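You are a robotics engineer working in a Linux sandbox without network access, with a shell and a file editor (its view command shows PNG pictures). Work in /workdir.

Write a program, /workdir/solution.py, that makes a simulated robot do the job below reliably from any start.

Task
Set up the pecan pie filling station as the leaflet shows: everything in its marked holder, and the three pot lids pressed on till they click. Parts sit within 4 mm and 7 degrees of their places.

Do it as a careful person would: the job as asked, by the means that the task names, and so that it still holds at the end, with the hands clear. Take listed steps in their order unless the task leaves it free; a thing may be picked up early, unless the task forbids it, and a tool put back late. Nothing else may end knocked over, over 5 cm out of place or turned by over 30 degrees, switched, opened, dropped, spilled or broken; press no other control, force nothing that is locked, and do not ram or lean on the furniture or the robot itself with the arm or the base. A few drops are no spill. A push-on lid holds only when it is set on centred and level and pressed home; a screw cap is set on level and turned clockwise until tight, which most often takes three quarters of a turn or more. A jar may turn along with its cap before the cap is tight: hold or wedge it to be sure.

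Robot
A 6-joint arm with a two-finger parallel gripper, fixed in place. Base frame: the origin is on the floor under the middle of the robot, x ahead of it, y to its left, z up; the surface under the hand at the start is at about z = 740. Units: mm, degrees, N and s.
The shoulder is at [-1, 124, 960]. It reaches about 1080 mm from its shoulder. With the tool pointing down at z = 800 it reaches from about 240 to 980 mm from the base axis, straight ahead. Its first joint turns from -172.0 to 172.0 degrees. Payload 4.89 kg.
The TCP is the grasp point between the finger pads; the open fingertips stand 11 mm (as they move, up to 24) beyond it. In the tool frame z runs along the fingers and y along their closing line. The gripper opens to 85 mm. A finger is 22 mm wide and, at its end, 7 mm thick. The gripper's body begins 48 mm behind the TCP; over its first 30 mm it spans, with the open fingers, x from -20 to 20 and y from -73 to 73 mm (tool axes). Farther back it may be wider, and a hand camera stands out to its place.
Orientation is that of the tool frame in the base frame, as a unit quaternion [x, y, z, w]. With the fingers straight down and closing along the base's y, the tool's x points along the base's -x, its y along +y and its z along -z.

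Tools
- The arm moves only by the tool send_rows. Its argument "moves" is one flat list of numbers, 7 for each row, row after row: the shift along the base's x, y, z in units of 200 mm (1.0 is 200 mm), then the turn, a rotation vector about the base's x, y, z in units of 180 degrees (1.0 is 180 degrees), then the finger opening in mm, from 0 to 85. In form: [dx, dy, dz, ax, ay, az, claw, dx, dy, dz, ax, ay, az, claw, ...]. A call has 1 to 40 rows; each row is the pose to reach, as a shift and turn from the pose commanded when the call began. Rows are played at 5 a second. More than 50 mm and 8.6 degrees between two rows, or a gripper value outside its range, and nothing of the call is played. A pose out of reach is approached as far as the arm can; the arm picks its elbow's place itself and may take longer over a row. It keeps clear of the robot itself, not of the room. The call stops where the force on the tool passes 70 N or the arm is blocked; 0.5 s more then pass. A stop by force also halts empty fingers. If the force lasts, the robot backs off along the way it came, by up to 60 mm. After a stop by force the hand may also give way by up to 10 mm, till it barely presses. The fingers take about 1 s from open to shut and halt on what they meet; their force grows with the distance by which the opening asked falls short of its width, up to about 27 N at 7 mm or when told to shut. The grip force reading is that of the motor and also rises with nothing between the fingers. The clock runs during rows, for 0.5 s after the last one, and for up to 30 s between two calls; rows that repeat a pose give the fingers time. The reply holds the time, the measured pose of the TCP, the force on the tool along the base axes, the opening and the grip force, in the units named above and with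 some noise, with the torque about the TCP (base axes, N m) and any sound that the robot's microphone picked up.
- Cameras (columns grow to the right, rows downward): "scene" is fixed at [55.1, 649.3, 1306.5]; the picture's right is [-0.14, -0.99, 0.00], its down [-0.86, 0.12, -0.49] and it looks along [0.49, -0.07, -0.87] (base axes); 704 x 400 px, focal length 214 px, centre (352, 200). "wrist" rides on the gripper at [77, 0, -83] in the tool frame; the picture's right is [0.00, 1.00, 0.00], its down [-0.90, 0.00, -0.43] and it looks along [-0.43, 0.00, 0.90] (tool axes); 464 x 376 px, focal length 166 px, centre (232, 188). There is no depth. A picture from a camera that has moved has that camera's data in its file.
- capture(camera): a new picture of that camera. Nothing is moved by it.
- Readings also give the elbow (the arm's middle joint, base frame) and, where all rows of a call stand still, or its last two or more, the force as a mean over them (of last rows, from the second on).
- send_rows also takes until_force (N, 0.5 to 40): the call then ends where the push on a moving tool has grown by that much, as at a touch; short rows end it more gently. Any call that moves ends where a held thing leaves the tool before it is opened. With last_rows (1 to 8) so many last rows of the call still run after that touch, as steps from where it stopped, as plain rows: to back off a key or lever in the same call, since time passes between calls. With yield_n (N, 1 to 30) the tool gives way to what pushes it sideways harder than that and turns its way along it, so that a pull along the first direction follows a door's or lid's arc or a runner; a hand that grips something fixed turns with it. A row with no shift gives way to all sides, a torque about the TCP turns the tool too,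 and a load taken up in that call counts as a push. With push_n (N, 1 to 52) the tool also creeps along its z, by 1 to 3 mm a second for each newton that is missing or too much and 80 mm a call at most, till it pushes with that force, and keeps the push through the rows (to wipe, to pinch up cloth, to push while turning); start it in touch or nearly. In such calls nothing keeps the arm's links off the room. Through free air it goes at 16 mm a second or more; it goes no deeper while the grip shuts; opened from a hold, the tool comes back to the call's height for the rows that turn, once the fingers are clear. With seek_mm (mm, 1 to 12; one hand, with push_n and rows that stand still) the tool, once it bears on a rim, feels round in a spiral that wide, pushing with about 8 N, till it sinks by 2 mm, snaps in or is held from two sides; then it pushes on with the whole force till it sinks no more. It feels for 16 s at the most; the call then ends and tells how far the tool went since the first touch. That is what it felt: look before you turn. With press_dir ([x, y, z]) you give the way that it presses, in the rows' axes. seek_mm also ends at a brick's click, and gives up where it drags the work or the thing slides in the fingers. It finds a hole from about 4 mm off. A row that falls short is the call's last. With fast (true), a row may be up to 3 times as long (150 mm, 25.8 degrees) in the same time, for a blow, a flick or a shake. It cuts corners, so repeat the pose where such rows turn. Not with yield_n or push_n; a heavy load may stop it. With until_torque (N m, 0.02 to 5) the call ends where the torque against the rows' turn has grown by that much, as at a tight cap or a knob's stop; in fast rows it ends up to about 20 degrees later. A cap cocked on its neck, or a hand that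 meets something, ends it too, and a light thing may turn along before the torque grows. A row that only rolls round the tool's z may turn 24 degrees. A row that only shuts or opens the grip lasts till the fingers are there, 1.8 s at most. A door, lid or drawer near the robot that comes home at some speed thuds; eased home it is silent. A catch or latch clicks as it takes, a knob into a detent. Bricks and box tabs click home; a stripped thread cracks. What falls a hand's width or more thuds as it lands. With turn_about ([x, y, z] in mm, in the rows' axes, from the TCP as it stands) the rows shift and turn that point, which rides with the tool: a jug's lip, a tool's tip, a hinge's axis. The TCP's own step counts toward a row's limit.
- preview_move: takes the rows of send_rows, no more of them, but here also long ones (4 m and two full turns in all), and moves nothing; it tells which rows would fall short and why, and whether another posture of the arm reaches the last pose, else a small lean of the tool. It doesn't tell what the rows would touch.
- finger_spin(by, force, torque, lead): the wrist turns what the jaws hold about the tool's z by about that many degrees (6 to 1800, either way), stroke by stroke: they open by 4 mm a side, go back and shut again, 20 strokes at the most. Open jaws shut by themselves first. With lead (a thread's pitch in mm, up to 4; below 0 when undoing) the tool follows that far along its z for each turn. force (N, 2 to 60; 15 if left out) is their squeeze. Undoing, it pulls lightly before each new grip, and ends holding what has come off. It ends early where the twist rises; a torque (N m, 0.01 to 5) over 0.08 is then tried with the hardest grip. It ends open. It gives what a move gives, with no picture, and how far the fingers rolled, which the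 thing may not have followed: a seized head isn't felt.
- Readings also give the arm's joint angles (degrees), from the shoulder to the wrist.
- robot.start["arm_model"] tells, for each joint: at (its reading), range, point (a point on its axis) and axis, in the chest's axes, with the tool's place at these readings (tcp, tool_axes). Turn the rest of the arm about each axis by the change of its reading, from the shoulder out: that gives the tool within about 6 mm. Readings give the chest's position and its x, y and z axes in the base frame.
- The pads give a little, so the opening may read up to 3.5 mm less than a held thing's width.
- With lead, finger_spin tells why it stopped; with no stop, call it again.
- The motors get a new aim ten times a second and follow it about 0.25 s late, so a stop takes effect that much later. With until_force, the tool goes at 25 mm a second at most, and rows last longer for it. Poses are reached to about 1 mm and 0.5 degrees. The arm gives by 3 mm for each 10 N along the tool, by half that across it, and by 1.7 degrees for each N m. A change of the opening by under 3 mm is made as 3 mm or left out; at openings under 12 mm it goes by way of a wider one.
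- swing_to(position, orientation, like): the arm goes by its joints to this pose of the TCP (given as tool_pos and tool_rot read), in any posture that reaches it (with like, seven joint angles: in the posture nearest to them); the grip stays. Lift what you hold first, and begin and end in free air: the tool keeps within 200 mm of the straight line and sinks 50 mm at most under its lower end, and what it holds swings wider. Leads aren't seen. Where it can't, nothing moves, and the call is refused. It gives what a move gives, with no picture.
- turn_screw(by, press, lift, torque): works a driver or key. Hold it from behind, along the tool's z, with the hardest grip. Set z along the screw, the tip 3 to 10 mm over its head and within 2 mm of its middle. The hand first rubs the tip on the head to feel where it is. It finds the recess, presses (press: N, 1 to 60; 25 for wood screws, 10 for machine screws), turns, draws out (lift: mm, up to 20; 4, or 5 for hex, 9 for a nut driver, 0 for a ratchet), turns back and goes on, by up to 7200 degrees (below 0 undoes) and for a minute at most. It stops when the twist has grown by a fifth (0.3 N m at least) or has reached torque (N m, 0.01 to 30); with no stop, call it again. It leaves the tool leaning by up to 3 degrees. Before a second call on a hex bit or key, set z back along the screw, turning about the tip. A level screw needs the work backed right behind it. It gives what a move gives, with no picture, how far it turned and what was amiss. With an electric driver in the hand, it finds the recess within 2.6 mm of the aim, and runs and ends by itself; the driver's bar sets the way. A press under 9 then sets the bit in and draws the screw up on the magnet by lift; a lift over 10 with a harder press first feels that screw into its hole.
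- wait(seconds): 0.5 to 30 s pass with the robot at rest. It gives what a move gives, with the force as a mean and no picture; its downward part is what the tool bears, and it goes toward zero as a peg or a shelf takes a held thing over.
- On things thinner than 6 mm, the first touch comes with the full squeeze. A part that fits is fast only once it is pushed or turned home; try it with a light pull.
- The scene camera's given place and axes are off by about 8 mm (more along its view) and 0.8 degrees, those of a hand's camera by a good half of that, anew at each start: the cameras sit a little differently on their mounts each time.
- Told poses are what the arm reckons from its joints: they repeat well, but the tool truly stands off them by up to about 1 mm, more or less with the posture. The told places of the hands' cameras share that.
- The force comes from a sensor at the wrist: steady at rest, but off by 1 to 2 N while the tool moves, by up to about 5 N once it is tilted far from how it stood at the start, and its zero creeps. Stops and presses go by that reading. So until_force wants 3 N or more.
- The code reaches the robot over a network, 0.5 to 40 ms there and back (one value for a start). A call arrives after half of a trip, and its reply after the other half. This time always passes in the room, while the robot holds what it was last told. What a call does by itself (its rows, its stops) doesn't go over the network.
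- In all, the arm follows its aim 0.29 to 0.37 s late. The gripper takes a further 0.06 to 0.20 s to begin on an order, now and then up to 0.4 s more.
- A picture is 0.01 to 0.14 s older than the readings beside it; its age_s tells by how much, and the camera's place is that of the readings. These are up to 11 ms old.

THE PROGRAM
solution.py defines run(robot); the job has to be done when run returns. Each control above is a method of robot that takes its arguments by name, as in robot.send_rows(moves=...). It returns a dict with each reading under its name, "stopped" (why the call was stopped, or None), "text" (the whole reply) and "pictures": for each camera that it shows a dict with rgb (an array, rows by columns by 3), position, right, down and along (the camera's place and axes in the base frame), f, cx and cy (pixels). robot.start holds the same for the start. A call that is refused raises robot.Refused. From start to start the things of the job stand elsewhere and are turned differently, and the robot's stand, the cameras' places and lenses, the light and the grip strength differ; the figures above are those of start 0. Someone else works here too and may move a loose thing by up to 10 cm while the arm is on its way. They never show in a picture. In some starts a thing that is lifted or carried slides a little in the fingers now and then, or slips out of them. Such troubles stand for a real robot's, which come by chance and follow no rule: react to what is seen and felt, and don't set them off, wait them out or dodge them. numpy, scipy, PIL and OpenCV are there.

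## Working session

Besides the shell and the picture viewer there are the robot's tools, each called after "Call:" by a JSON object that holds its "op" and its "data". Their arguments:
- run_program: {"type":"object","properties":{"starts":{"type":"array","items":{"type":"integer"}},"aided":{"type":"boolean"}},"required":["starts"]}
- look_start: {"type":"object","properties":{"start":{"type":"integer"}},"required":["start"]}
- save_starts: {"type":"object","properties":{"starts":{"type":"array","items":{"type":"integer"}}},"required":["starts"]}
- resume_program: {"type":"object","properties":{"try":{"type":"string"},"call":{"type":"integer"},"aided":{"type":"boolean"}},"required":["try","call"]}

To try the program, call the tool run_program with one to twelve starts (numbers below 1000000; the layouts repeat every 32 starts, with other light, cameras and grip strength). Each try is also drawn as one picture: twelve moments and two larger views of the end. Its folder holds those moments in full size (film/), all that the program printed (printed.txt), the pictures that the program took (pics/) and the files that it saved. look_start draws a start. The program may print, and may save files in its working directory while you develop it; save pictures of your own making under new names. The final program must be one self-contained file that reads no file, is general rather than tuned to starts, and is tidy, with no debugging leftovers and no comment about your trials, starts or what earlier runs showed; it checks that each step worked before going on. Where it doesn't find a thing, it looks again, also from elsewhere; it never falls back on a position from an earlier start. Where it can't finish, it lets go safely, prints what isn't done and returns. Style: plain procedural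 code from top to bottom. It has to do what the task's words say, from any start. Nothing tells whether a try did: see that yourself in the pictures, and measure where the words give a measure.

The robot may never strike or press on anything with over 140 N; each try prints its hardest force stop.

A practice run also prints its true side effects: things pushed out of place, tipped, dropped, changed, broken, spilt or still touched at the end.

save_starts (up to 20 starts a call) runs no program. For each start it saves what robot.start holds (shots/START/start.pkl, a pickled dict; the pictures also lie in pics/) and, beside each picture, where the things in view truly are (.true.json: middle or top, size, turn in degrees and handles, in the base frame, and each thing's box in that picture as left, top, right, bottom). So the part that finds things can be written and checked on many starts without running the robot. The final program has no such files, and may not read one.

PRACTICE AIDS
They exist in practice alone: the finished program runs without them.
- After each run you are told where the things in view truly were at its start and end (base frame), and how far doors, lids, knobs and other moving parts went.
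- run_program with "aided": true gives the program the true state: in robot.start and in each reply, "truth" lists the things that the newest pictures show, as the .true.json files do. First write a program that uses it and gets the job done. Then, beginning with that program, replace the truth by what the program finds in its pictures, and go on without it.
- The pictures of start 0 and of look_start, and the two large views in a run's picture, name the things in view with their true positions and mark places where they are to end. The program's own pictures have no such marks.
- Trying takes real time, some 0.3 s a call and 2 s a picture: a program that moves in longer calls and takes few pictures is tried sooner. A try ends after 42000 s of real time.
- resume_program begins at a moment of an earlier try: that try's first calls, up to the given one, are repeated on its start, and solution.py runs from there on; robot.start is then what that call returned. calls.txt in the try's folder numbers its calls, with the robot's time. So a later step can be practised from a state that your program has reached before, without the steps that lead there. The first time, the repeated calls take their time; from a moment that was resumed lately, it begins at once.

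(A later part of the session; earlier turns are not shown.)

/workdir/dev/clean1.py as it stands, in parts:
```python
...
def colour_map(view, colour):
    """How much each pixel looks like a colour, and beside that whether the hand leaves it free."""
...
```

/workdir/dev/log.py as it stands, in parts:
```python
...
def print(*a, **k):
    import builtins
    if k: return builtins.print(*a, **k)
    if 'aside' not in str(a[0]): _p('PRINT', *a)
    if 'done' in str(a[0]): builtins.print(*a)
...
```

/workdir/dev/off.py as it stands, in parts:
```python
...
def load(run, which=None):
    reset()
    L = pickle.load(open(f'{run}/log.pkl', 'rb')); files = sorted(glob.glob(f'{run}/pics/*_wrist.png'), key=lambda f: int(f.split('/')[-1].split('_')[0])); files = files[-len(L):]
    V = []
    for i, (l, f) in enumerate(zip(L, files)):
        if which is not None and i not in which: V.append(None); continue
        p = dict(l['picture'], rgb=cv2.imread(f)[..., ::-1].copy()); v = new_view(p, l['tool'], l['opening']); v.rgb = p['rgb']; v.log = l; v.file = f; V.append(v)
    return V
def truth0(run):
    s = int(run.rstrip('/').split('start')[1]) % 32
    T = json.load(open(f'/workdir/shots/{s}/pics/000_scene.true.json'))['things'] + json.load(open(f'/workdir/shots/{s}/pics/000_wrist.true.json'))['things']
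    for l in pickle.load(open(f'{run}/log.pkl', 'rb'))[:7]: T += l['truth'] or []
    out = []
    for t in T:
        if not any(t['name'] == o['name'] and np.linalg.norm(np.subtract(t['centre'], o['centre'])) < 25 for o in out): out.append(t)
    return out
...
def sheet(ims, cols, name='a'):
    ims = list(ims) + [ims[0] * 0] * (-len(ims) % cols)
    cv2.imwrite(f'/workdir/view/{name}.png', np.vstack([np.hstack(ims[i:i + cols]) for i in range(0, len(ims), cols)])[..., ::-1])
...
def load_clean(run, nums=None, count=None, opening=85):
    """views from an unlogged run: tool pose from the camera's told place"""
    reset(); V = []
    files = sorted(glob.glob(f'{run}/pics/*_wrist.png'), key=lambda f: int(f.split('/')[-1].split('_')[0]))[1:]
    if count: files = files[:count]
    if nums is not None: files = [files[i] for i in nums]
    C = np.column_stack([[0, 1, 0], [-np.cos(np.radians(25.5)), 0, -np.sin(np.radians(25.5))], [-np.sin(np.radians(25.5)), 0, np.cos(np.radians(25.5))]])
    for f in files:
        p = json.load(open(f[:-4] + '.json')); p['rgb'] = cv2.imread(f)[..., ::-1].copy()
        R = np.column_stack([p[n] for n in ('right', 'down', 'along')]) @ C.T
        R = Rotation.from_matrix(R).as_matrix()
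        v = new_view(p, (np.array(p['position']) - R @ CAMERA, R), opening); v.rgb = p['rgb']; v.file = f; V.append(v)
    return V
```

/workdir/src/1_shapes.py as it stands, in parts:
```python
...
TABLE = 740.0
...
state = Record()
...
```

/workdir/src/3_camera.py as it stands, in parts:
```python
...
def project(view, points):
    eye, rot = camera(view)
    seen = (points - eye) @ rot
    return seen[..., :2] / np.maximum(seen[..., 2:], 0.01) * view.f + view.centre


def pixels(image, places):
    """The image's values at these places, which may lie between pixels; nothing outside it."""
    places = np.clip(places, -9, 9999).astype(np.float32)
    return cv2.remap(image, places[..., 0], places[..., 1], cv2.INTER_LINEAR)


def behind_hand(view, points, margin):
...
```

View /workdir/view/a.png

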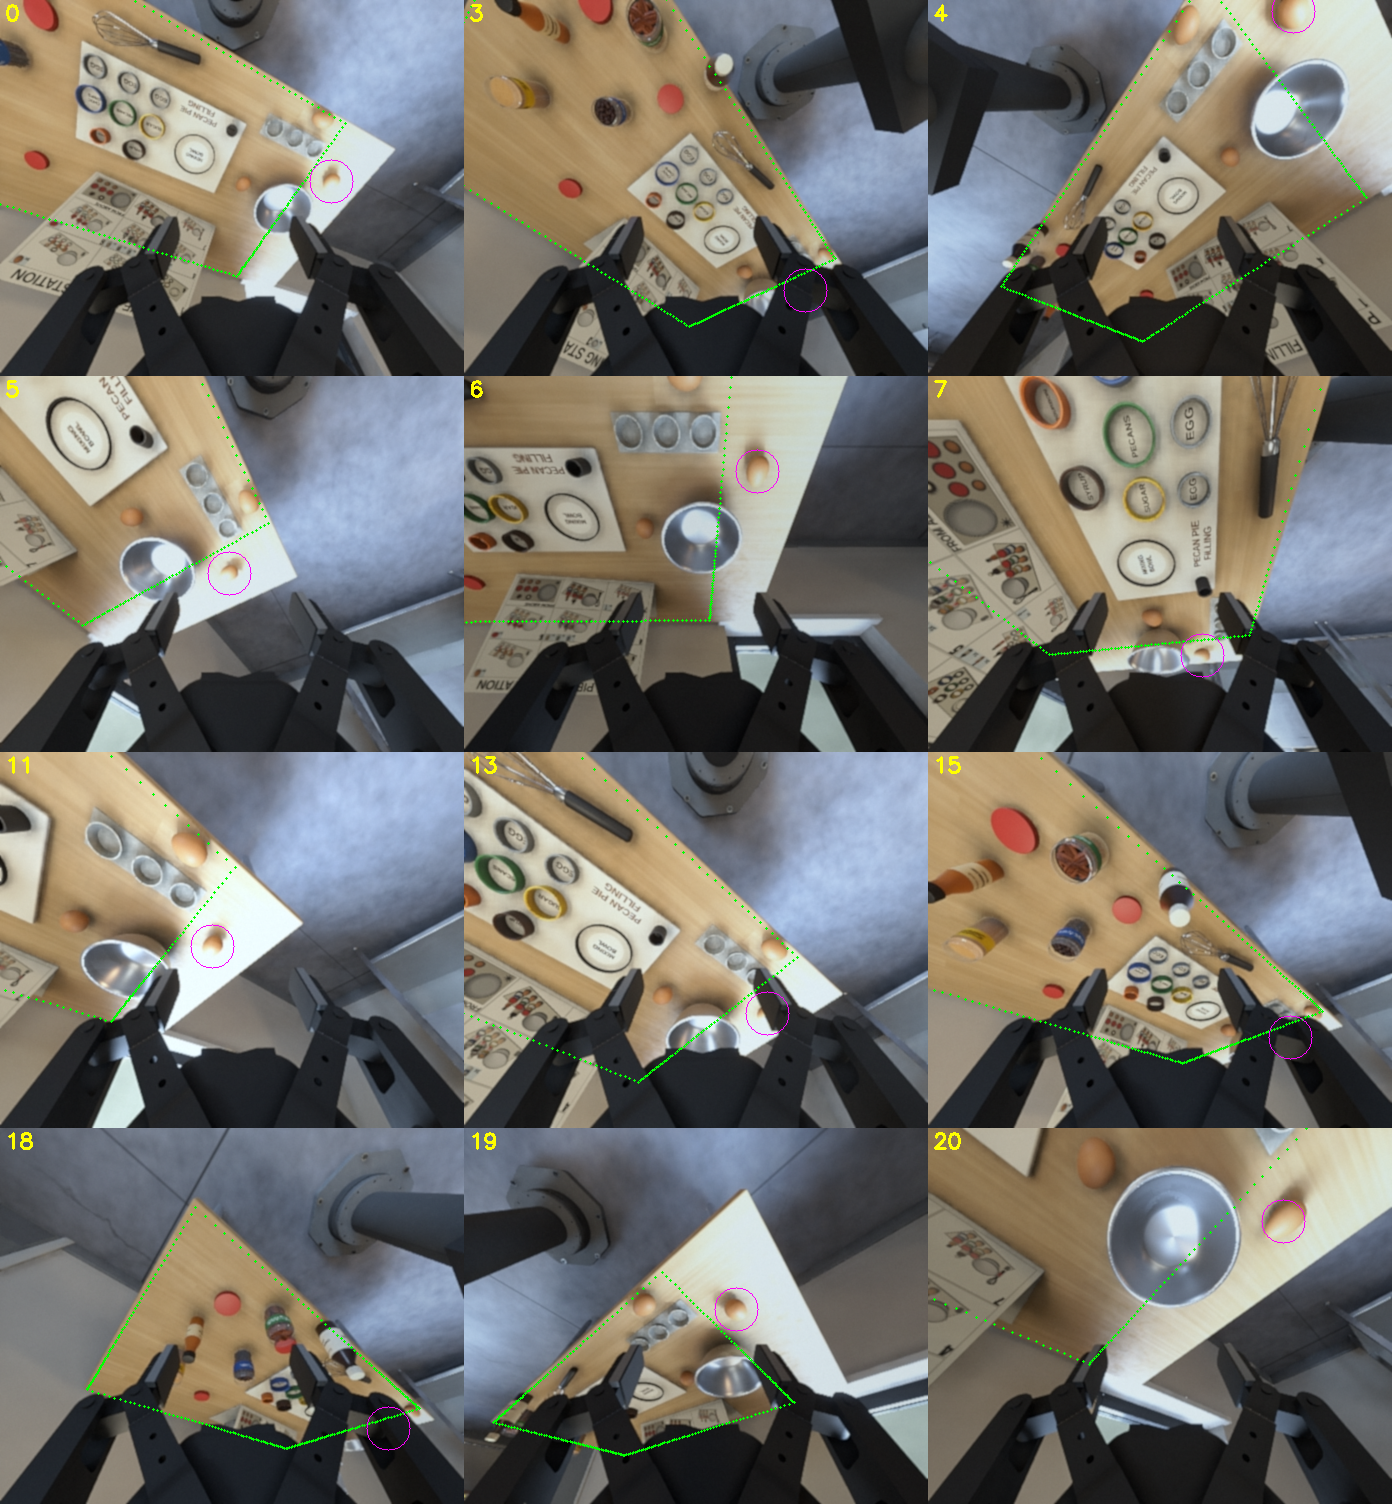

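```bash
cd /workdir; cat > dev/x2.py <<'EOF'
exec(open('/workdir/dev/off.py').read())
V = load_clean('/workdir/runs/032_start1045', count=27)
p, r, state.mount, state.table = pickle.load(open('/tmp/x1.pkl', 'rb'))
for i in (0, 4, 5, 6, 11, 19, 20):
    v = V[i]; print('view', i)
    for y in (400, 460, 490, 520, 560, 600, 650, 700, 760):
        P = np.array([[x, y, TABLE] for x in (430., 800)])
        u = project(v, P)
        s = ''
        for k in range(2):
            if (u[k] > 0).all() and (u[k] < [463, 375]).all() and not behind_hand(v, P[k:k+1], 3)[0]:
                s += f'  {pixels(v.tints, u[k][None, None])[0, 0]} {v.rgb[int(u[k][1]), int(u[k][0])]} wood {pixels(colour_map(v, "wood"), u[k][None, None])[0, 0, 0]}'
            else: s += '  -'
        print('  ', y, s)
ims = []
for i in (0, 5, 6, 11, 19, 20):
    v = V[i]; u = project(v, np.array([556, 577, 759.]))
    M = np.array([[5, 0, 150 - 5 * u[0]], [0, 5, 150 - 5 * u[1]]])
    ims.append(cv2.warpAffine(v.rgb, M, (300, 300), flags=cv2.INTER_CUBIC))
for i in (0, 5, 6, 11, 19, 20):
    v = V[i]; u = project(v, np.array([556, 577, 759.]))
    M = np.array([[5, 0, 150 - 5 * u[0]], [0, 5, 150 - 5 * u[1]]])
    m = np.dstack([colour_map(v, 'shell')[..., 0], colour_map(v, 'wood')[..., 0], 0 * v.rgb[..., 0]])
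    ims.append(cv2.warpAffine(m, M, (300, 300)))
sheet(ims, 6)
EOF
python dev/x2.py; ls runs | tail -50 | tr '\n' ' '; du -sh runs; df -h . | tail -1; cat dev/det.py
```

```text
view 0
   400   [ 0.31 -0.12  0.15] [216 208 178] wood 160  [ 0.08 -0.06  0.13] [175 156 130] wood 71
   460   [ 0.38 -0.17  0.18] [221 223 201] wood 206  [-0.23 -0.2   0.35] [108 113 120] wood 1
   490   [ 0.42 -0.21  0.23] [219 230 214] wood 251  [-0.11 -0.17  0.36] [120 120 127] wood 2
   520   [ 0.43 -0.22  0.27] [217 230 222] wood 242  [ 0.02 -0.23  0.39] [132 142 157] wood 2
   560   [ 0.44 -0.22  0.3 ] [217 230 231] wood 217  [-0.   -0.21  0.36] [127 134 143] wood 2
   600   [ 0.44 -0.22  0.32] [216 229 234] wood 197  -
   650   [ 0.44 -0.22  0.32] [216 228 233] wood 194  -
   700   [ 0.11 -0.2   0.34] [186 194 198] wood 8  -
   760   [-0.31 -0.22  0.41] [ 95 102 117] wood 0  -
view 4
   400   [ 0.38 -0.08  0.09] [202 188 158] wood 206  [ 0.08 -0.05  0.1 ] [145 130 108] wood 112
   460   [ 0.47 -0.07  0.08] [223 205 173] wood 108  [-0.07 -0.12  0.28] [112 108 111] wood 5
   490   [ 0.53 -0.14  0.13] [220 218 191] wood 109  [ 0.08 -0.21  0.35] [120 128 141] wood 3
   520   -  [ 0.08 -0.22  0.35] [119 128 141] wood 3
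   560   -  [-0.12 -0.22  0.36] [ 95 102 115] wood 1
   600   -  [ 0.56 -0.17  0.23] [215 219 211] wood 139
   650   -  [ 0.57 -0.19  0.23] [215 224 218] wood 118
   700   -  -
   760   -  -
view 5
   400   [ 0.39 -0.11  0.11] [218 210 180] wood 190  [ 0.18 -0.19  0.3 ] [190 199 206] wood 14
   460   [ 0.4  -0.13  0.09] [222 221 187] wood 182  [ 0.15 -0.17  0.32] [152 157 168] wood 7
   490   [ 0.48 -0.19  0.19] [221 231 216] wood 252  [ 0.15 -0.21  0.33] [146 157 171] wood 5
   520   [ 0.49 -0.2   0.23] [220 233 227] wood 250  [ 0.14 -0.21  0.34] [144 155 171] wood 4
   560   [ 0.5  -0.2   0.25] [221 234 234] wood 240  -
   600   [ 0.5  -0.19  0.27] [221 233 237] wood 230  -
   650   [ 0.5  -0.2   0.27] [218 231 236] wood 233  -
   700   [ 0.17 -0.2   0.32] [166 176 187] wood 16  [ 0.15 -0.14  0.22] [190 194 190] wood 43
   760   -  [-0.14 -0.1   0.21] [120 114 109] wood 10
view 6
   400   [ 0.37 -0.07  0.1 ] [180 166 140] wood 203  [-0.27 -0.18  0.33] [73 76 83] wood 1
   460   [ 0.32 -0.01  0.06] [185 156 121] wood 185  [ 0.06 -0.22  0.37] [104 112 125] wood 2
   490   [ 0.51 -0.12  0.13] [200 194 166] wood 81  [-0.   -0.23  0.38] [ 98 108 122] wood 1
   520   [ 0.55 -0.14  0.15] [203 202 177] wood 93  [-0.11 -0.24  0.39] [ 83  91 105] wood 1
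   560   [ 0.58 -0.16  0.18] [205 207 188] wood 84  [ 0.57 -0.17  0.27] [198 208 212] wood 118
   600   [ 0.61 -0.19  0.2 ] [205 213 198] wood 62  [ 0.57 -0.16  0.23] [197 199 191] wood 114
   650   [ 0.63 -0.2   0.24] [205 216 210] wood 43  [ 0.59 -0.18  0.25] [200 206 201] wood 79
   700   [ 0.27 -0.21  0.33] [155 164 168] wood 65  [ 0.23 -0.15  0.22] [171 173 165] wood 78
   760   [ 0.01 -0.26  0.44] [ 93 106 127] wood 1  [-0.24 -0.1   0.23] [86 81 77] wood 7
view 11
   400   [ 0.37 -0.09  0.09] [230 219 187] wood 217  [-0.33 -0.16  0.29] [ 93  96 101] wood 1
   460   [ 0.28  0.02 -0.02] [238 202 153] wood 217  [ 0.15 -0.17  0.27] [157 163 169] wood 13
   490   [ 0.5  -0.16  0.17] [240 248 231] wood 225  [-0.11 -0.19  0.3 ] [122 128 137] wood 3
   520   [ 0.52 -0.19  0.2 ] [241 254 244] wood 227  -
   560   [ 0.53 -0.19  0.24] [240 254 252] wood 217  -
   600   [ 0.53 -0.19  0.25] [239 253 254] wood 211  -
   650   [ 0.53 -0.19  0.25] [238 252 255] wood 210  [ 0.53 -0.19  0.25] [240 254 255] wood 205
   700   [ 0.04 -0.17  0.25] [163 170 170] wood 13  [ 0.16 -0.14  0.22] [183 186 182] wood 33
   760   [-0.51 -0.16  0.31] [77 79 86] wood 1  [-0.13 -0.08  0.18] [131 123 114] wood 20
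view 19
   400   [ 0.24  0.08 -0.02] [196 155 116] wood 78  [ 0.32 -0.05  0.14] [181 163 146] wood 149
   460   [ 0.26 -0.08  0.1 ] [170 159 135] wood 244  [-0.15 -0.2   0.32] [ 94 100 109] wood 2
   490   [ 0.48 -0.11  0.11] [211 205 178] wood 92  -
   520   [ 0.53 -0.14  0.14] [218 218 195] wood 105  -
   560   [ 0.57 -0.17  0.18] [217 224 209] wood 110  -
   600   [ 0.6  -0.19  0.22] [217 229 224] wood 77  -
   650   [ 0.61 -0.19  0.25] [219 231 232] wood 56  [ 0.6  -0.19  0.26] [214 226 231] wood 73
   700   [ 0.16 -0.18  0.27] [154 159 160] wood 44  [ 0.24 -0.14  0.21] [141 140 134] wood 52
   760   [-0.17 -0.22  0.4 ] [ 88  97 115] wood 1  [-0.2  -0.08  0.18] [101  95  88] wood 17
view 20
   400   -  [ 0.07 -0.05  0.07] [135 118  92] wood 152
   460   -  [-0.02 -0.22  0.38] [ 98 103 112] wood 2
   490   -  [ 0.07 -0.25  0.41] [103 112 127] wood 1
   520   -  [ 0.1  -0.26  0.41] [106 117 132] wood 2
   560   -  [ 0.59 -0.17  0.25] [201 205 201] wood 88
   600   [ 0.66 -0.2   0.21] [219 226 207] wood 23  [ 0.61 -0.16  0.22] [210 209 194] wood 59
   650   [ 0.68 -0.22  0.26] [218 230 220] wood 15  [ 0.64 -0.18  0.22] [216 218 202] wood 33
   700   -  [ 0.14 -0.18  0.25] [192 198 188] wood 29
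   760   -  -
024_start56 024_start66 024_start67 024_start71 024_start72 024_start74 024_start75 024_start76 025_start47 025_start51 025_start56 025_start66 025_start74 025_start76 026_start47 026_start51 026_start56 026_start74 026_start76 027_start13 027_start14 027_start16 027_start17 027_start18 027_start21 027_start22 027_start23 028_start16 029_start13 030_start18 031_start25 031_start26 031_start27 031_start28 031_start29 031_start30 031_start31 031_start47 032_start1024 032_start1027 032_start1030 032_start1033 032_start1036 032_start1039 032_start1042 032_start1043 032_start1045 032_start1048 032_start1051 032_start1054 3.6G	runs
/dev/vda        252G  5.1G   77G   7% /
"""detection regression: det.py runs..."""
exec(open('/workdir/dev/off.py').read())
def one(run):
    V = load(run, range(7))[:7]; state.tool = V[-1].tool
    state.table = find_table(V[:1]); t0 = time.time()
    state.tray = search('tray', V[:1], np.r_[AXIS[:2], TABLE] + 600 * heading(25), 650)[0]; state.things = [state.tray]
    calibrate(V); state.table = find_table(V)
    for kind, count in COUNTS.items(): state.things += search(kind, V, state.tray.pos, 800, count)
    T = truth0(run); out = []
    for kind in COUNTS:
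        tr = [x for x in T if NAMES[kind] in x['name']]; mine = [t for t in state.things if t.kind == kind]
        if len(mine) < COUNTS[kind]: out.append(f'{kind} MISSING')
        for t in mine:
            m = t.pos + 113.5 * t.rot[:, 2] if kind == 'whisk' else middle_of(t)
            if not tr: continue
            x = min(tr, key=lambda x: np.linalg.norm((m - x['centre'])[:2])); d = np.linalg.norm((m - x['centre'])[:2])
            if d > (30 if kind == 'leaflet' else 3.5) or t.merit < (.45 if kind == 'whisk' else .25) or (kind == 'egg' and abs(tilt_of(t) - x['tilt']) > 20): out.append(f"{kind} d{d:.0f} m{t.merit:.2f} tilt {tilt_of(t):.0f}/{x['tilt']}")
    return f'{run[5:]} {time.time() - t0:.0f}s ' + '; '.join(out)
from multiprocessing import Pool
with Pool(2) as p:
    for r in p.imap(one, sys.argv[1:]): print(r, flush=True)
```

View /workdir/view/a.png

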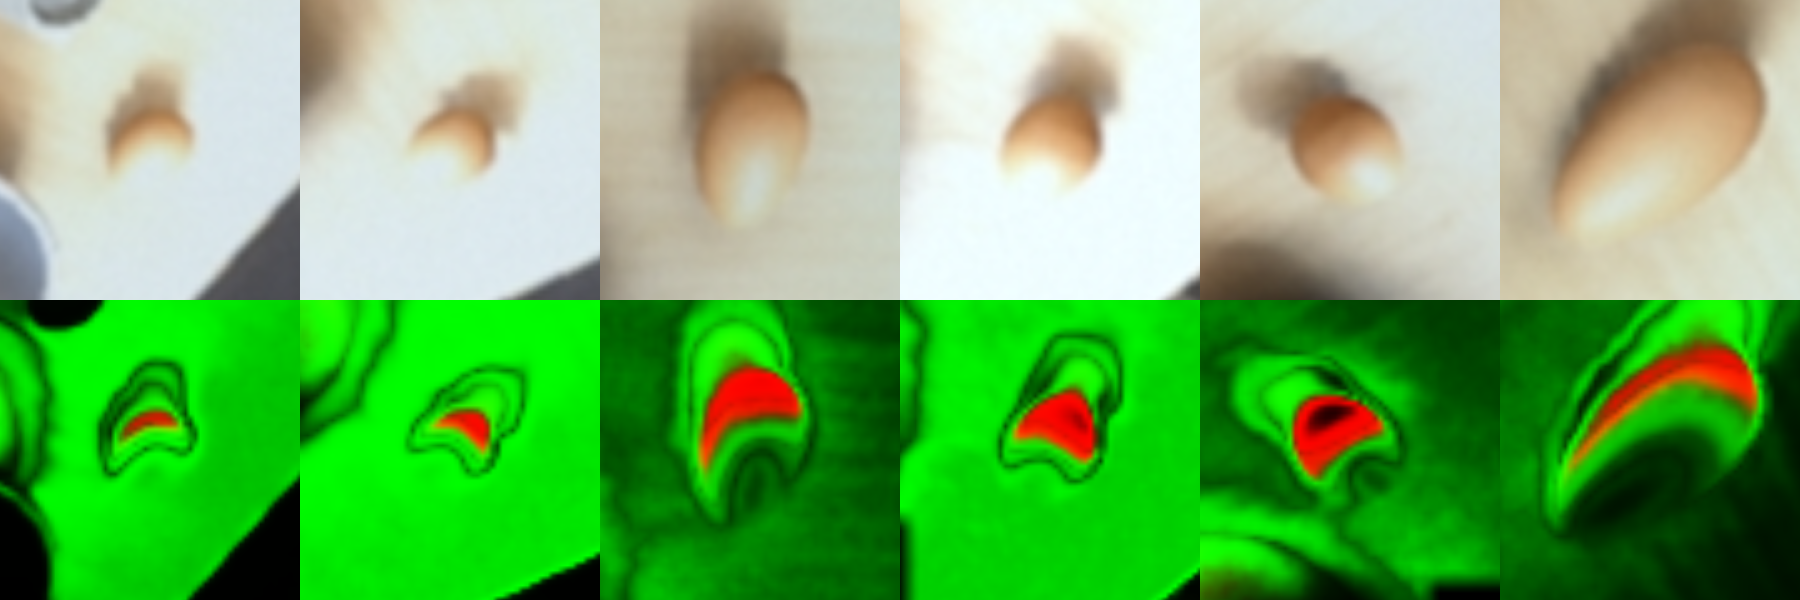

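```bash
cd /workdir; ls shots | sort -n | tr '\n' ' '; cat > dev/x3.py <<'EOF'
import cv2, numpy as np, sys
S = [int(a) for a in sys.argv[1:]]
ims = []
for s in S:
    im = cv2.imread(f'/workdir/shots/{s}/pics/000_scene.png'); im = cv2.resize(im, (352, 200), interpolation=cv2.INTER_AREA)
    cv2.putText(im, str(s), (3, 18), 0, .6, (0, 255, 255), 2); ims.append(im)
ims += [ims[0] * 0] * (-len(ims) % 5)
cv2.imwrite('/workdir/view/a.png', np.vstack([np.hstack(ims[i:i + 5]) for i in range(0, len(ims), 5)]))
EOF
python dev/x3.py $(seq 0 31); cat dev/log.py dev/mk.sh
```

```text
0 1 2 3 4 5 6 7 8 9 10 11 12 13 14 15 16 17 18 19 20 21 22 23 24 25 26 27 28 29 30 31 
# ---- development only
import pickle as _pk, sys as _sys, time as _time
_LOG = []; _T = open('trace.txt', 'w')
np.set_printoptions(suppress=True, precision=1, linewidth=220)
def _p(*a): print(f"{state.reply['time']:6.1f} c{state.calls}", *a, file=_T, flush=True)
state.calls = 0
def print(*a, **k):
    import builtins
    if k: return builtins.print(*a, **k)
    if 'aside' not in str(a[0]): _p('PRINT', *a)
    if 'done' in str(a[0]): builtins.print(*a)
_NAMES = dict(tray='tray', leaflet='leaflet', flat='egg flat', bowl='bowl', egg='brown egg', syrup='syrup', bourbon='bourbon', sugar='sugar', pecans='pecan pot', chocolate='chocolate', lid='lid', whisk='whisk')
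def _true(t):
    c = [x for x in getattr(state, 'truth', None) or [] if _NAMES[t.kind] in x['name']]
    if not c: return ''
    m = t.pos + 113.5 * t.rot[:, 2] if t.kind == 'whisk' else middle_of(t)
    x = min(c, key=lambda x: np.linalg.norm(m - x['centre'])); return f"[true-me {x['centre'] - m} tilt {x['tilt']}]"
def take_view():
    q = state.robot.capture(camera='wrist'); p = q['pictures']['wrist']; state.calls += 1
    _LOG.append(dict(picture={k: v for k, v in p.items() if k != 'rgb'}, tool=state.tool, opening=state.reply['opening'], truth=q.get('truth'),
        tag=_sys._getframe(1).f_code.co_name + '<' + _sys._getframe(2).f_code.co_name, time=state.reply['time'], mount=np.array(state.mount), table=getattr(state, 'table', None), call=state.calls,
        things=[(t.kind, t.pos.copy(), t.rot.copy(), t.place, t is state.held) for t in state.things]))
    _pk.dump(_LOG, open('log.pkl', 'wb')); state.truth = q.get('truth')
    return new_view(p, state.tool, state.reply['opening'])
def _wrap(name, fmt):
    f = globals()[name]
    def g(*a, **k):
        t0 = _time.process_time(); r = f(*a, **k); m = fmt(r, *a, **k)
        if m is not None: _p(f'v{len(_LOG)-1}', name, m, f'({_time.process_time()-t0:.0f}s)' if _time.process_time() - t0 > 3 else '')
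        return r
    globals()[name] = g
_note = note
def note(reply):
    _note(reply); state.calls += reply is not state.robot.start
    h = [l for l in reply['text'].split('\n') if l.startswith('heard')]
    if h or (reply['stopped'] and 'as was asked' not in reply['stopped']): _p('!!', reply['stopped'], h, state.tool[0], reply['wrist_force'], reply['opening'])
_fit = fit
def fit(thing, *a, **k):
    r = _fit(thing, *a, **k); state.last_fit = np.round(r, 2).tolist(); return r
_wrap('search', lambda r, kind, *a, **k: f"{kind} {[(round(t.merit, 2).item(), middle_of(t).round().tolist(), round(tilt_of(t))) for t in r]}" if len(_LOG) > 7 or len(r) < COUNTS.get(kind, 1) or min(t.merit for t in r) < .25 else None)
_wrap('calibrate', lambda r, v: f'{state.mount} {state.last_fit} z {state.tray.pos[2]:.1f}')
_wrap('look_closely', lambda r, t, *a: f'{t.kind} {state.last_fit} {middle_of(t)} tilt {tilt_of(t):.1f} az {bearing(t.rot[:, 2]):.0f} {_true(t)}')
_wrap('still_there', lambda r, t, v: f'{t.kind} {r} {state.last_fit} {_true(t)}')
_wrap('grasp', lambda r, t, w: f"{t.kind} {r} score {w.score:.0f} beta {between(w.grip.rot[:, 2], -UP) * np.sign(-w.grip.rot[2, 0]):.0f} tilt {between(w.pose[1][:, 2], -UP):.0f} open {w.opening:.0f} width {state.reply['opening']} grip {state.reply['grip_force']}")
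_lih = look_in_hand
def look_in_hand(view):
    a = state.in_hand; r = _lih(view); b = state.in_hand
    _p(f'v{len(_LOG)-1} in hand {r:.2f} foot {b[0] - a[0]} turn {Rotation.from_matrix(b[1] @ a[1].T).as_rotvec(degrees=True)} width {state.reply["opening"]} tilt {tilt_of(state.held):.1f} {_true(state.held)}'); return r
_wrap('seen_seat', lambda r, s, v: f'{r - s.pos} {state.last_fit}')
_wrap('creep', lambda r, by, f: f"{r} foot z {state.held.pos[2]:.1f} xy {state.held.pos[:2]} F {state.reply['wrist_force']}" if state.held else f"touched F {state.reply['wrist_force']}" if r else None)
_wrap('stand_up', lambda r, s: f'side {s} middle {middle_of(state.held)} tilt {tilt_of(state.held):.1f} F {state.reply["wrist_force"]}')
_wrap('press_lid', lambda r, l: f'{r}')
_wrap('sits_well', lambda r, t, m: f'{t.place} {r} ' + (f'off {(middle_of(t) - seat_of(t.place).pos - UP * MODELS[t.kind][0].middle[2])} foot {np.hypot(*(t.pos - seat_of(t.place).pos)[:2]):.2f}' if t.place else ''))
_wrap('find_again', lambda r, t: f'{t.kind}')
_wrap('try_step', lambda r, k, p: f'{p} {r} -----------------')
#!/bin/bash
cd /workdir; cat src/*.py "$@" > solution.py; (cd /tmp && python3 -c "import runpy; runpy.run_path('/workdir/solution.py')") && wc -l solution.py
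```

View /workdir/view/a.png

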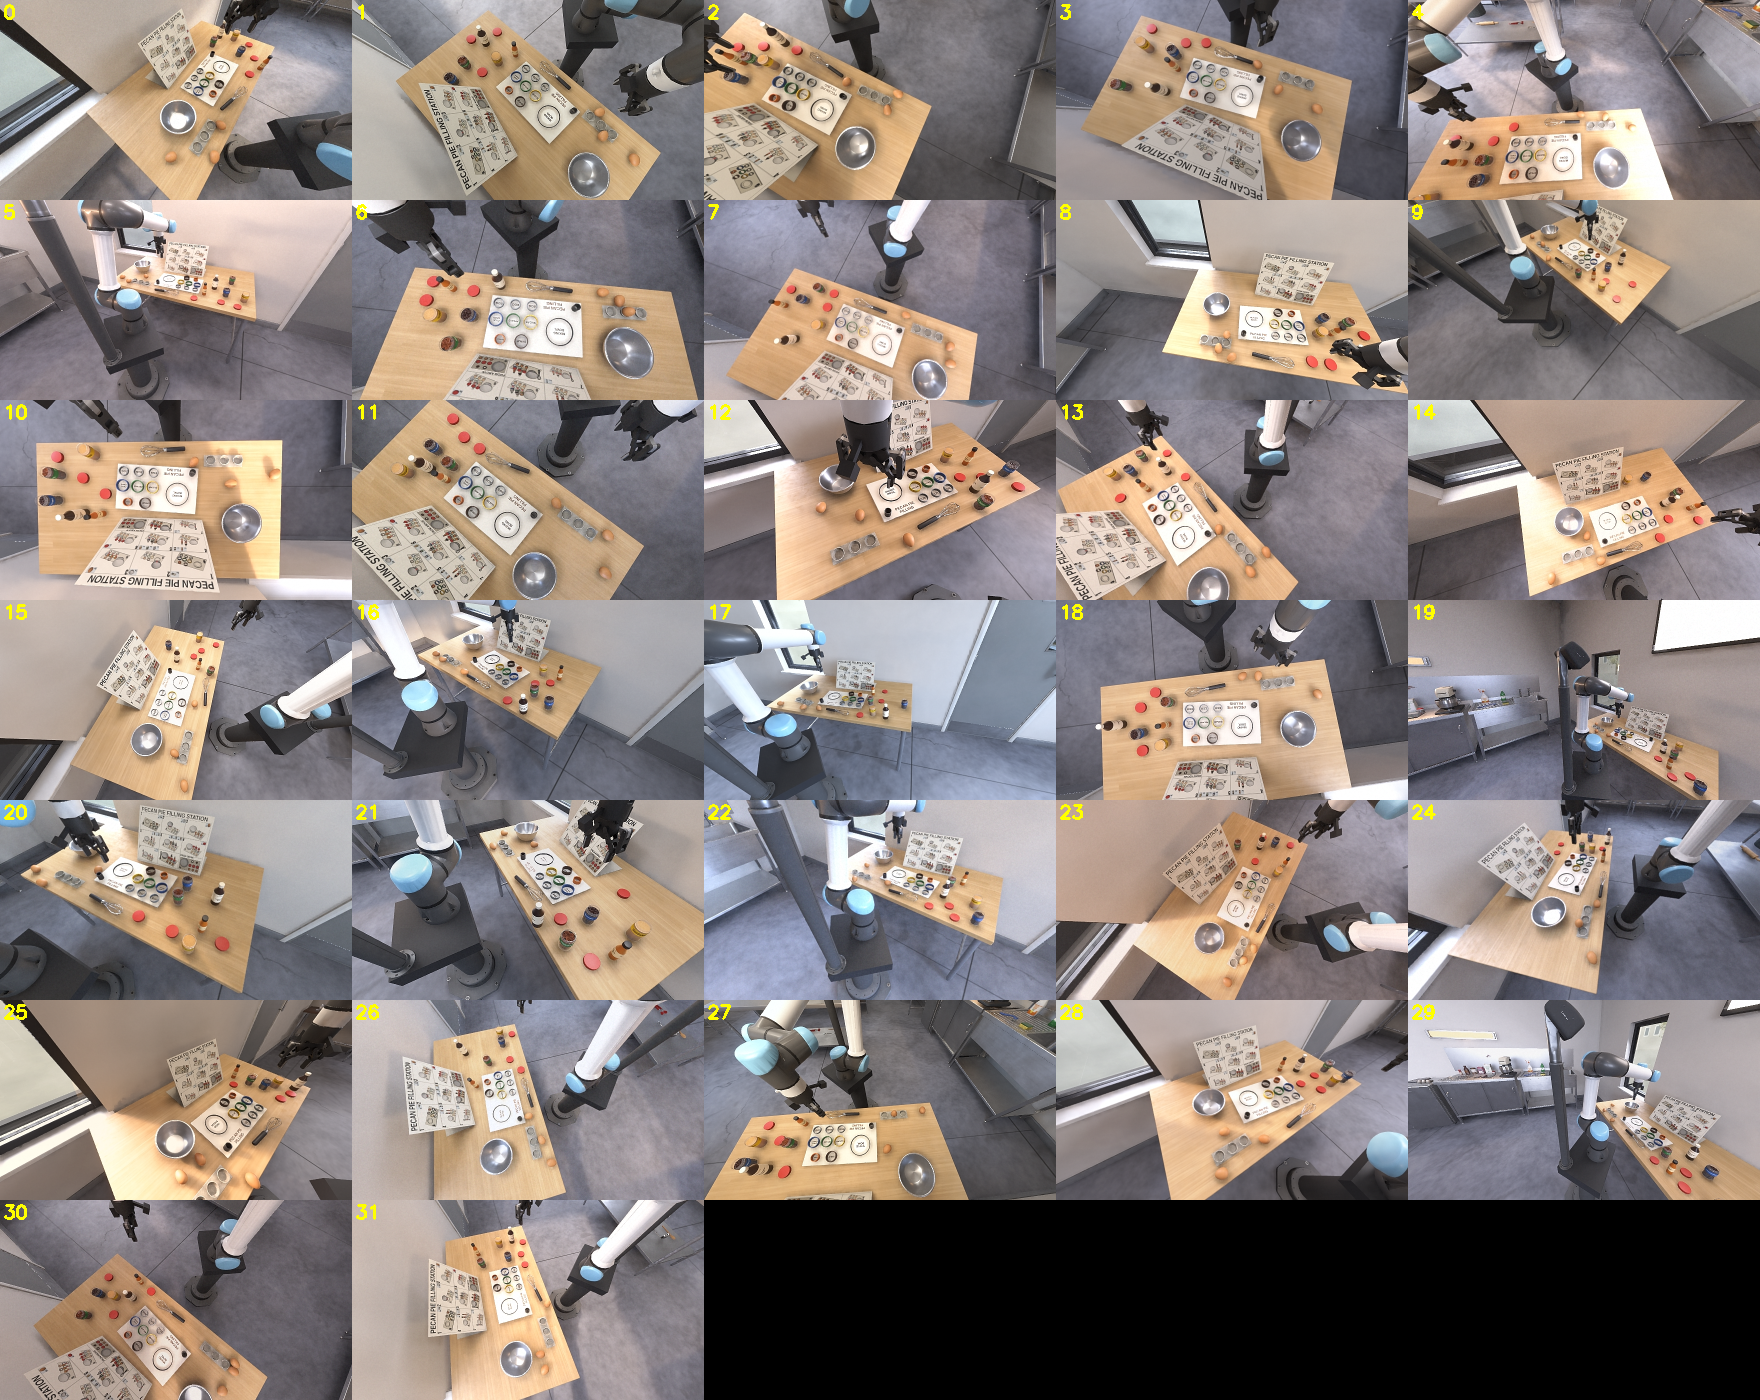

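Call:
{"op": "save_starts", "data": {"starts": [2000,2001,2002,2003,2004,2005,2006,2007,2008,2009,2010,2011,2012,2013,2014,2015,2016,2017,2018,2019]}}

```text
shots/2000: start.pkl, pics/000_scene.true.json, pics/000_wrist.true.json
shots/2001: start.pkl, pics/000_scene.true.json, pics/000_wrist.true.json
shots/2002: start.pkl, pics/000_scene.true.json, pics/000_wrist.true.json
shots/2003: start.pkl, pics/000_scene.true.json, pics/000_wrist.true.json
shots/2004: start.pkl, pics/000_scene.true.json, pics/000_wrist.true.json
shots/2005: start.pkl, pics/000_scene.true.json, pics/000_wrist.true.json
shots/2006: start.pkl, pics/000_scene.true.json, pics/000_wrist.true.json
shots/2007: start.pkl, pics/000_scene.true.json, pics/000_wrist.true.json
shots/2008: start.pkl, pics/000_scene.true.json, pics/000_wrist.true.json
shots/2009: start.pkl, pics/000_scene.true.json, pics/000_wrist.true.json
shots/2010: start.pkl, pics/000_scene.true.json, pics/000_wrist.true.json
shots/2011: start.pkl, pics/000_scene.true.json, pics/000_wrist.true.json
shots/2012: start.pkl, pics/000_scene.true.json, pics/000_wrist.true.json
shots/2013: start.pkl, pics/000_scene.true.json, pics/000_wrist.true.json
shots/2014: start.pkl, pics/000_scene.true.json, pics/000_wrist.true.json
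shots/2015: start.pkl, pics/000_scene.true.json, pics/000_wrist.true.json
shots/2016: start.pkl, pics/000_scene.true.json, pics/000_wrist.true.json
shots/2017: start.pkl, pics/000_scene.true.json, pics/000_wrist.true.json
shots/2018: start.pkl, pics/000_scene.true.json, pics/000_wrist.true.json
shots/2019: start.pkl, pics/000_scene.true.json, pics/000_wrist.true.json
```

Call:
{"op": "save_starts", "data": {"starts": [2020,2021,2022,2023,2024,2025,2026,2027,2028,2029,2030,2031,2032,2033,2034,2035,2036,2037,2038,2039]}}

```text
shots/2020: start.pkl, pics/000_scene.true.json, pics/000_wrist.true.json
shots/2021: start.pkl, pics/000_scene.true.json, pics/000_wrist.true.json
shots/2022: start.pkl, pics/000_scene.true.json, pics/000_wrist.true.json
shots/2023: start.pkl, pics/000_scene.true.json, pics/000_wrist.true.json
shots/2024: start.pkl, pics/000_scene.true.json, pics/000_wrist.true.json
shots/2025: start.pkl, pics/000_scene.true.json, pics/000_wrist.true.json
shots/2026: start.pkl, pics/000_scene.true.json, pics/000_wrist.true.json
shots/2027: start.pkl, pics/000_scene.true.json, pics/000_wrist.true.json
shots/2028: start.pkl, pics/000_scene.true.json, pics/000_wrist.true.json
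shots/2029: start.pkl, pics/000_scene.true.json, pics/000_wrist.true.json
shots/2030: start.pkl, pics/000_scene.true.json, pics/000_wrist.true.json
shots/2031: start.pkl, pics/000_scene.true.json, pics/000_wrist.true.json
shots/2032: start.pkl, pics/000_scene.true.json, pics/000_wrist.true.json
shots/2033: start.pkl, pics/000_scene.true.json, pics/000_wrist.true.json
shots/2034: start.pkl, pics/000_scene.true.json, pics/000_wrist.true.json
shots/2035: start.pkl, pics/000_scene.true.json, pics/000_wrist.true.json
shots/2036: start.pkl, pics/000_scene.true.json, pics/000_wrist.true.json
shots/2037: start.pkl, pics/000_scene.true.json, pics/000_wrist.true.json
shots/2038: start.pkl, pics/000_scene.true.json, pics/000_wrist.true.json
shots/2039: start.pkl, pics/000_scene.true.json, pics/000_wrist.true.json
```

Call:
{"op": "save_starts", "data": {"starts": [2040,2041,2042,2043,2044,2045,2046,2047,2048,2049,2050,2051,2052,2053,2054,2055,2056,2057,2058,2059]}}

```text
shots/2040: start.pkl, pics/000_scene.true.json, pics/000_wrist.true.json
shots/2041: start.pkl, pics/000_scene.true.json, pics/000_wrist.true.json
shots/2042: start.pkl, pics/000_scene.true.json, pics/000_wrist.true.json
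shots/2043: start.pkl, pics/000_scene.true.json, pics/000_wrist.true.json
shots/2044: start.pkl, pics/000_scene.true.json, pics/000_wrist.true.json
shots/2045: start.pkl, pics/000_scene.true.json, pics/000_wrist.true.json
shots/2046: start.pkl, pics/000_scene.true.json, pics/000_wrist.true.json
shots/2047: start.pkl, pics/000_scene.true.json, pics/000_wrist.true.json
shots/2048: start.pkl, pics/000_scene.true.json, pics/000_wrist.true.json
shots/2049: start.pkl, pics/000_scene.true.json, pics/000_wrist.true.json
shots/2050: start.pkl, pics/000_scene.true.json, pics/000_wrist.true.json
shots/2051: start.pkl, pics/000_scene.true.json, pics/000_wrist.true.json
shots/2052: start.pkl, pics/000_scene.true.json, pics/000_wrist.true.json
shots/2053: start.pkl, pics/000_scene.true.json, pics/000_wrist.true.json
shots/2054: start.pkl, pics/000_scene.true.json, pics/000_wrist.true.json
shots/2055: start.pkl, pics/000_scene.true.json, pics/000_wrist.true.json
shots/2056: start.pkl, pics/000_scene.true.json, pics/000_wrist.true.json
shots/2057: start.pkl, pics/000_scene.true.json, pics/000_wrist.true.json
shots/2058: start.pkl, pics/000_scene.true.json, pics/000_wrist.true.json
shots/2059: start.pkl, pics/000_scene.true.json, pics/000_wrist.true.json
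```

Call:
{"op": "save_starts", "data": {"starts": [2060,2061,2062,2063,2064,2065,2066,2067,2068,2069,2070,2071,2072,2073,2074,2075,2076,2077,2078,2079]}}

```text
shots/2060: start.pkl, pics/000_scene.true.json, pics/000_wrist.true.json
shots/2061: start.pkl, pics/000_scene.true.json, pics/000_wrist.true.json
shots/2062: start.pkl, pics/000_scene.true.json, pics/000_wrist.true.json
shots/2063: start.pkl, pics/000_scene.true.json, pics/000_wrist.true.json
shots/2064: start.pkl, pics/000_scene.true.json, pics/000_wrist.true.json
shots/2065: start.pkl, pics/000_scene.true.json, pics/000_wrist.true.json
shots/2066: start.pkl, pics/000_scene.true.json, pics/000_wrist.true.json
shots/2067: start.pkl, pics/000_scene.true.json, pics/000_wrist.true.json
shots/2068: start.pkl, pics/000_scene.true.json, pics/000_wrist.true.json
shots/2069: start.pkl, pics/000_scene.true.json, pics/000_wrist.true.json
shots/2070: start.pkl, pics/000_scene.true.json, pics/000_wrist.true.json
shots/2071: start.pkl, pics/000_scene.true.json, pics/000_wrist.true.json
shots/2072: start.pkl, pics/000_scene.true.json, pics/000_wrist.true.json
shots/2073: start.pkl, pics/000_scene.true.json, pics/000_wrist.true.json
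shots/2074: start.pkl, pics/000_scene.true.json, pics/000_wrist.true.json
shots/2075: start.pkl, pics/000_scene.true.json, pics/000_wrist.true.json
shots/2076: start.pkl, pics/000_scene.true.json, pics/000_wrist.true.json
shots/2077: start.pkl, pics/000_scene.true.json, pics/000_wrist.true.json
shots/2078: start.pkl, pics/000_scene.true.json, pics/000_wrist.true.json
shots/2079: start.pkl, pics/000_scene.true.json, pics/000_wrist.true.json
```

Call:
{"op": "save_starts", "data": {"starts": [2080,2081,2082,2083,2084,2085,2086,2087,2088,2089,2090,2091,2092,2093,2094,2095,2096,2097,2098,2099]}}

```text
shots/2080: start.pkl, pics/000_scene.true.json, pics/000_wrist.true.json
shots/2081: start.pkl, pics/000_scene.true.json, pics/000_wrist.true.json
shots/2082: start.pkl, pics/000_scene.true.json, pics/000_wrist.true.json
shots/2083: start.pkl, pics/000_scene.true.json, pics/000_wrist.true.json
shots/2084: start.pkl, pics/000_scene.true.json, pics/000_wrist.true.json
shots/2085: start.pkl, pics/000_scene.true.json, pics/000_wrist.true.json
shots/2086: start.pkl, pics/000_scene.true.json, pics/000_wrist.true.json
shots/2087: start.pkl, pics/000_scene.true.json, pics/000_wrist.true.json
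shots/2088: start.pkl, pics/000_scene.true.json, pics/000_wrist.true.json
shots/2089: start.pkl, pics/000_scene.true.json, pics/000_wrist.true.json
shots/2090: start.pkl, pics/000_scene.true.json, pics/000_wrist.true.json
shots/2091: start.pkl, pics/000_scene.true.json, pics/000_wrist.true.json
shots/2092: start.pkl, pics/000_scene.true.json, pics/000_wrist.true.json
shots/2093: start.pkl, pics/000_scene.true.json, pics/000_wrist.true.json
shots/2094: start.pkl, pics/000_scene.true.json, pics/000_wrist.true.json
shots/2095: start.pkl, pics/000_scene.true.json, pics/000_wrist.true.json
shots/2096: start.pkl, pics/000_scene.true.json, pics/000_wrist.true.json
shots/2097: start.pkl, pics/000_scene.true.json, pics/000_wrist.true.json
shots/2098: start.pkl, pics/000_scene.true.json, pics/000_wrist.true.json
shots/2099: start.pkl, pics/000_scene.true.json, pics/000_wrist.true.json
```

```bash
cd /workdir; cat > dev/x3.py <<'EOF'
import cv2, numpy as np, sys, json
S = [int(a) for a in sys.argv[1:]]
ims = []
for s in S:
    # top view of the table plane from the scene camera
    im = cv2.imread(f'/workdir/shots/{s}/pics/000_scene.png'); c = json.load(open(f'/workdir/shots/{s}/pics/000_scene.json'))
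    T = [t for t in json.load(open(f'/workdir/shots/{s}/pics/000_scene.true.json'))['things'] if 'tray' in t['name']]
    m = np.array(T[0]['centre'][:2]) if T else np.array([600, 50.])
    g = np.stack(np.meshgrid(np.linspace(800, -800, 180), np.linspace(450, -300, 84)), -1)
    P = np.dstack([m[0] + g[..., 1], m[1] + g[..., 0], np.full(g.shape[:2], 740.)]) - c['position']
    z = P @ c['along']; u = (P @ c['right']) / z * c['f'] + c['cx']; v = (P @ c['down']) / z * c['f'] + c['cy']
    im = cv2.remap(im, np.float32(u), np.float32(v), cv2.INTER_LINEAR)
    cv2.putText(im, str(s), (120, 12), 0, .45, (0, 255, 255), 1); ims.append(im)
ims += [ims[0] * 0] * (-len(ims) % 10)
cv2.imwrite('/workdir/view/a.png', np.vstack([np.hstack(ims[i:i + 10]) for i in range(0, len(ims), 10)]))
EOF
python dev/x3.py $(seq 2000 2099)
```

```text
(no output)
```

View /workdir/view/a.png

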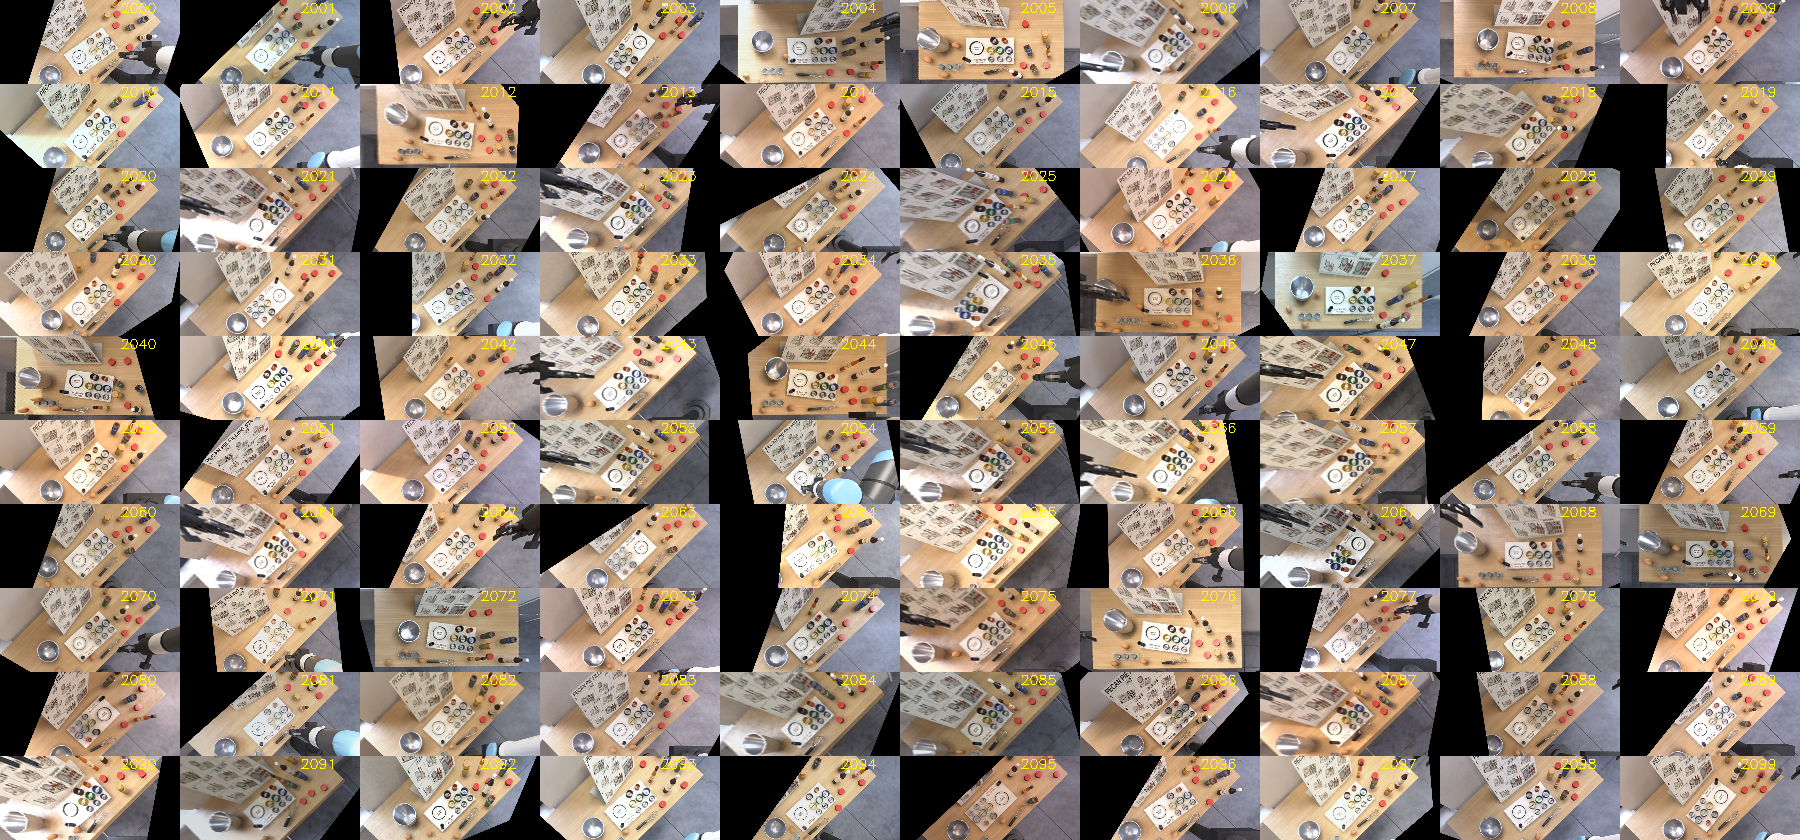

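```bash
cd /workdir; cat > dev/x4.py <<'EOF'
import cv2, numpy as np, sys, json, glob
R = []
for s in range(2000, 2100):
    im = cv2.imread(f'/workdir/shots/{s}/pics/000_scene.png')[..., ::-1].astype(float); c = json.load(open(f'/workdir/shots/{s}/pics/000_scene.json'))
    T = []
    for f in glob.glob(f'/workdir/shots/*/pics/000_*.true.json'):
        if int(f.split('/')[3]) % 32 == s % 32: T += json.load(open(f))['things']
    def ring(t):
        P = np.array([[t['centre'][0] + 45 * np.cos(a), t['centre'][1] + 45 * np.sin(a), 740] for a in np.arange(0, 6.28, .3)]) - c['position']
        z = P @ c['along']; u = (P @ c['right']) / z * c['f'] + c['cx']; v = (P @ c['down']) / z * c['f'] + c['cy']
        ok = (u > 0) & (u < im.shape[1] - 1) & (v > 0) & (v < im.shape[0] - 1)
        return np.median(im[v[ok].astype(int), u[ok].astype(int), 2]) if ok.sum() > 5 else np.nan
    e = np.nanmax([ring(t) for t in T if 'brown egg' in t['name']] + [0]); l = np.nanmedian([ring(t) for t in T if 'lid' in t['name']])
    lm = np.nanmax([ring(t) for t in T if 'lid' in t['name']] + [0])
    R.append((e, l, lm, s))
R.sort(reverse=True); print([(s, int(e), l) for e, l, lm, s in R[:24]])
S = [r[-1] for r in R[:20]]
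ims = []
for s in S:
    im = cv2.imread(f'/workdir/shots/{s}/pics/000_scene.png'); im = cv2.resize(im, (440, 250), interpolation=cv2.INTER_AREA)
    cv2.putText(im, str(s), (3, 18), 0, .6, (0, 255, 255), 2); ims.append(im)
cv2.imwrite('/workdir/view/a.png', np.vstack([np.hstack(ims[i:i + 4]) for i in range(0, len(ims), 4)]))
EOF
python dev/x4.py 2>/dev/null | sed 's/np.float64//g'
```

```text
[(2021, 251, (126.0)), (2061, 250, (141.0)), (2077, 231, (107.0)), (2032, 225, (115.0)), (2006, 218, (134.0)), (2091, 210, (101.0)), (2004, 209, (107.0)), (2019, 206, (134.0)), (2067, 201, (105.0)), (2090, 200, (154.0)), (2023, 198, (136.0)), (2079, 193, (159.0)), (2075, 187, (102.0)), (2029, 183, (126.0)), (2043, 180, (175.0)), (2002, 179, (125.0)), (2064, 174, (131.0)), (2045, 171, (116.0)), (2010, 170, (162.0)), (2093, 167, (160.0)), (2052, 167, (129.0)), (2065, 164, (182.0)), (2033, 164, (121.0)), (2097, 161, (154.0))]
```

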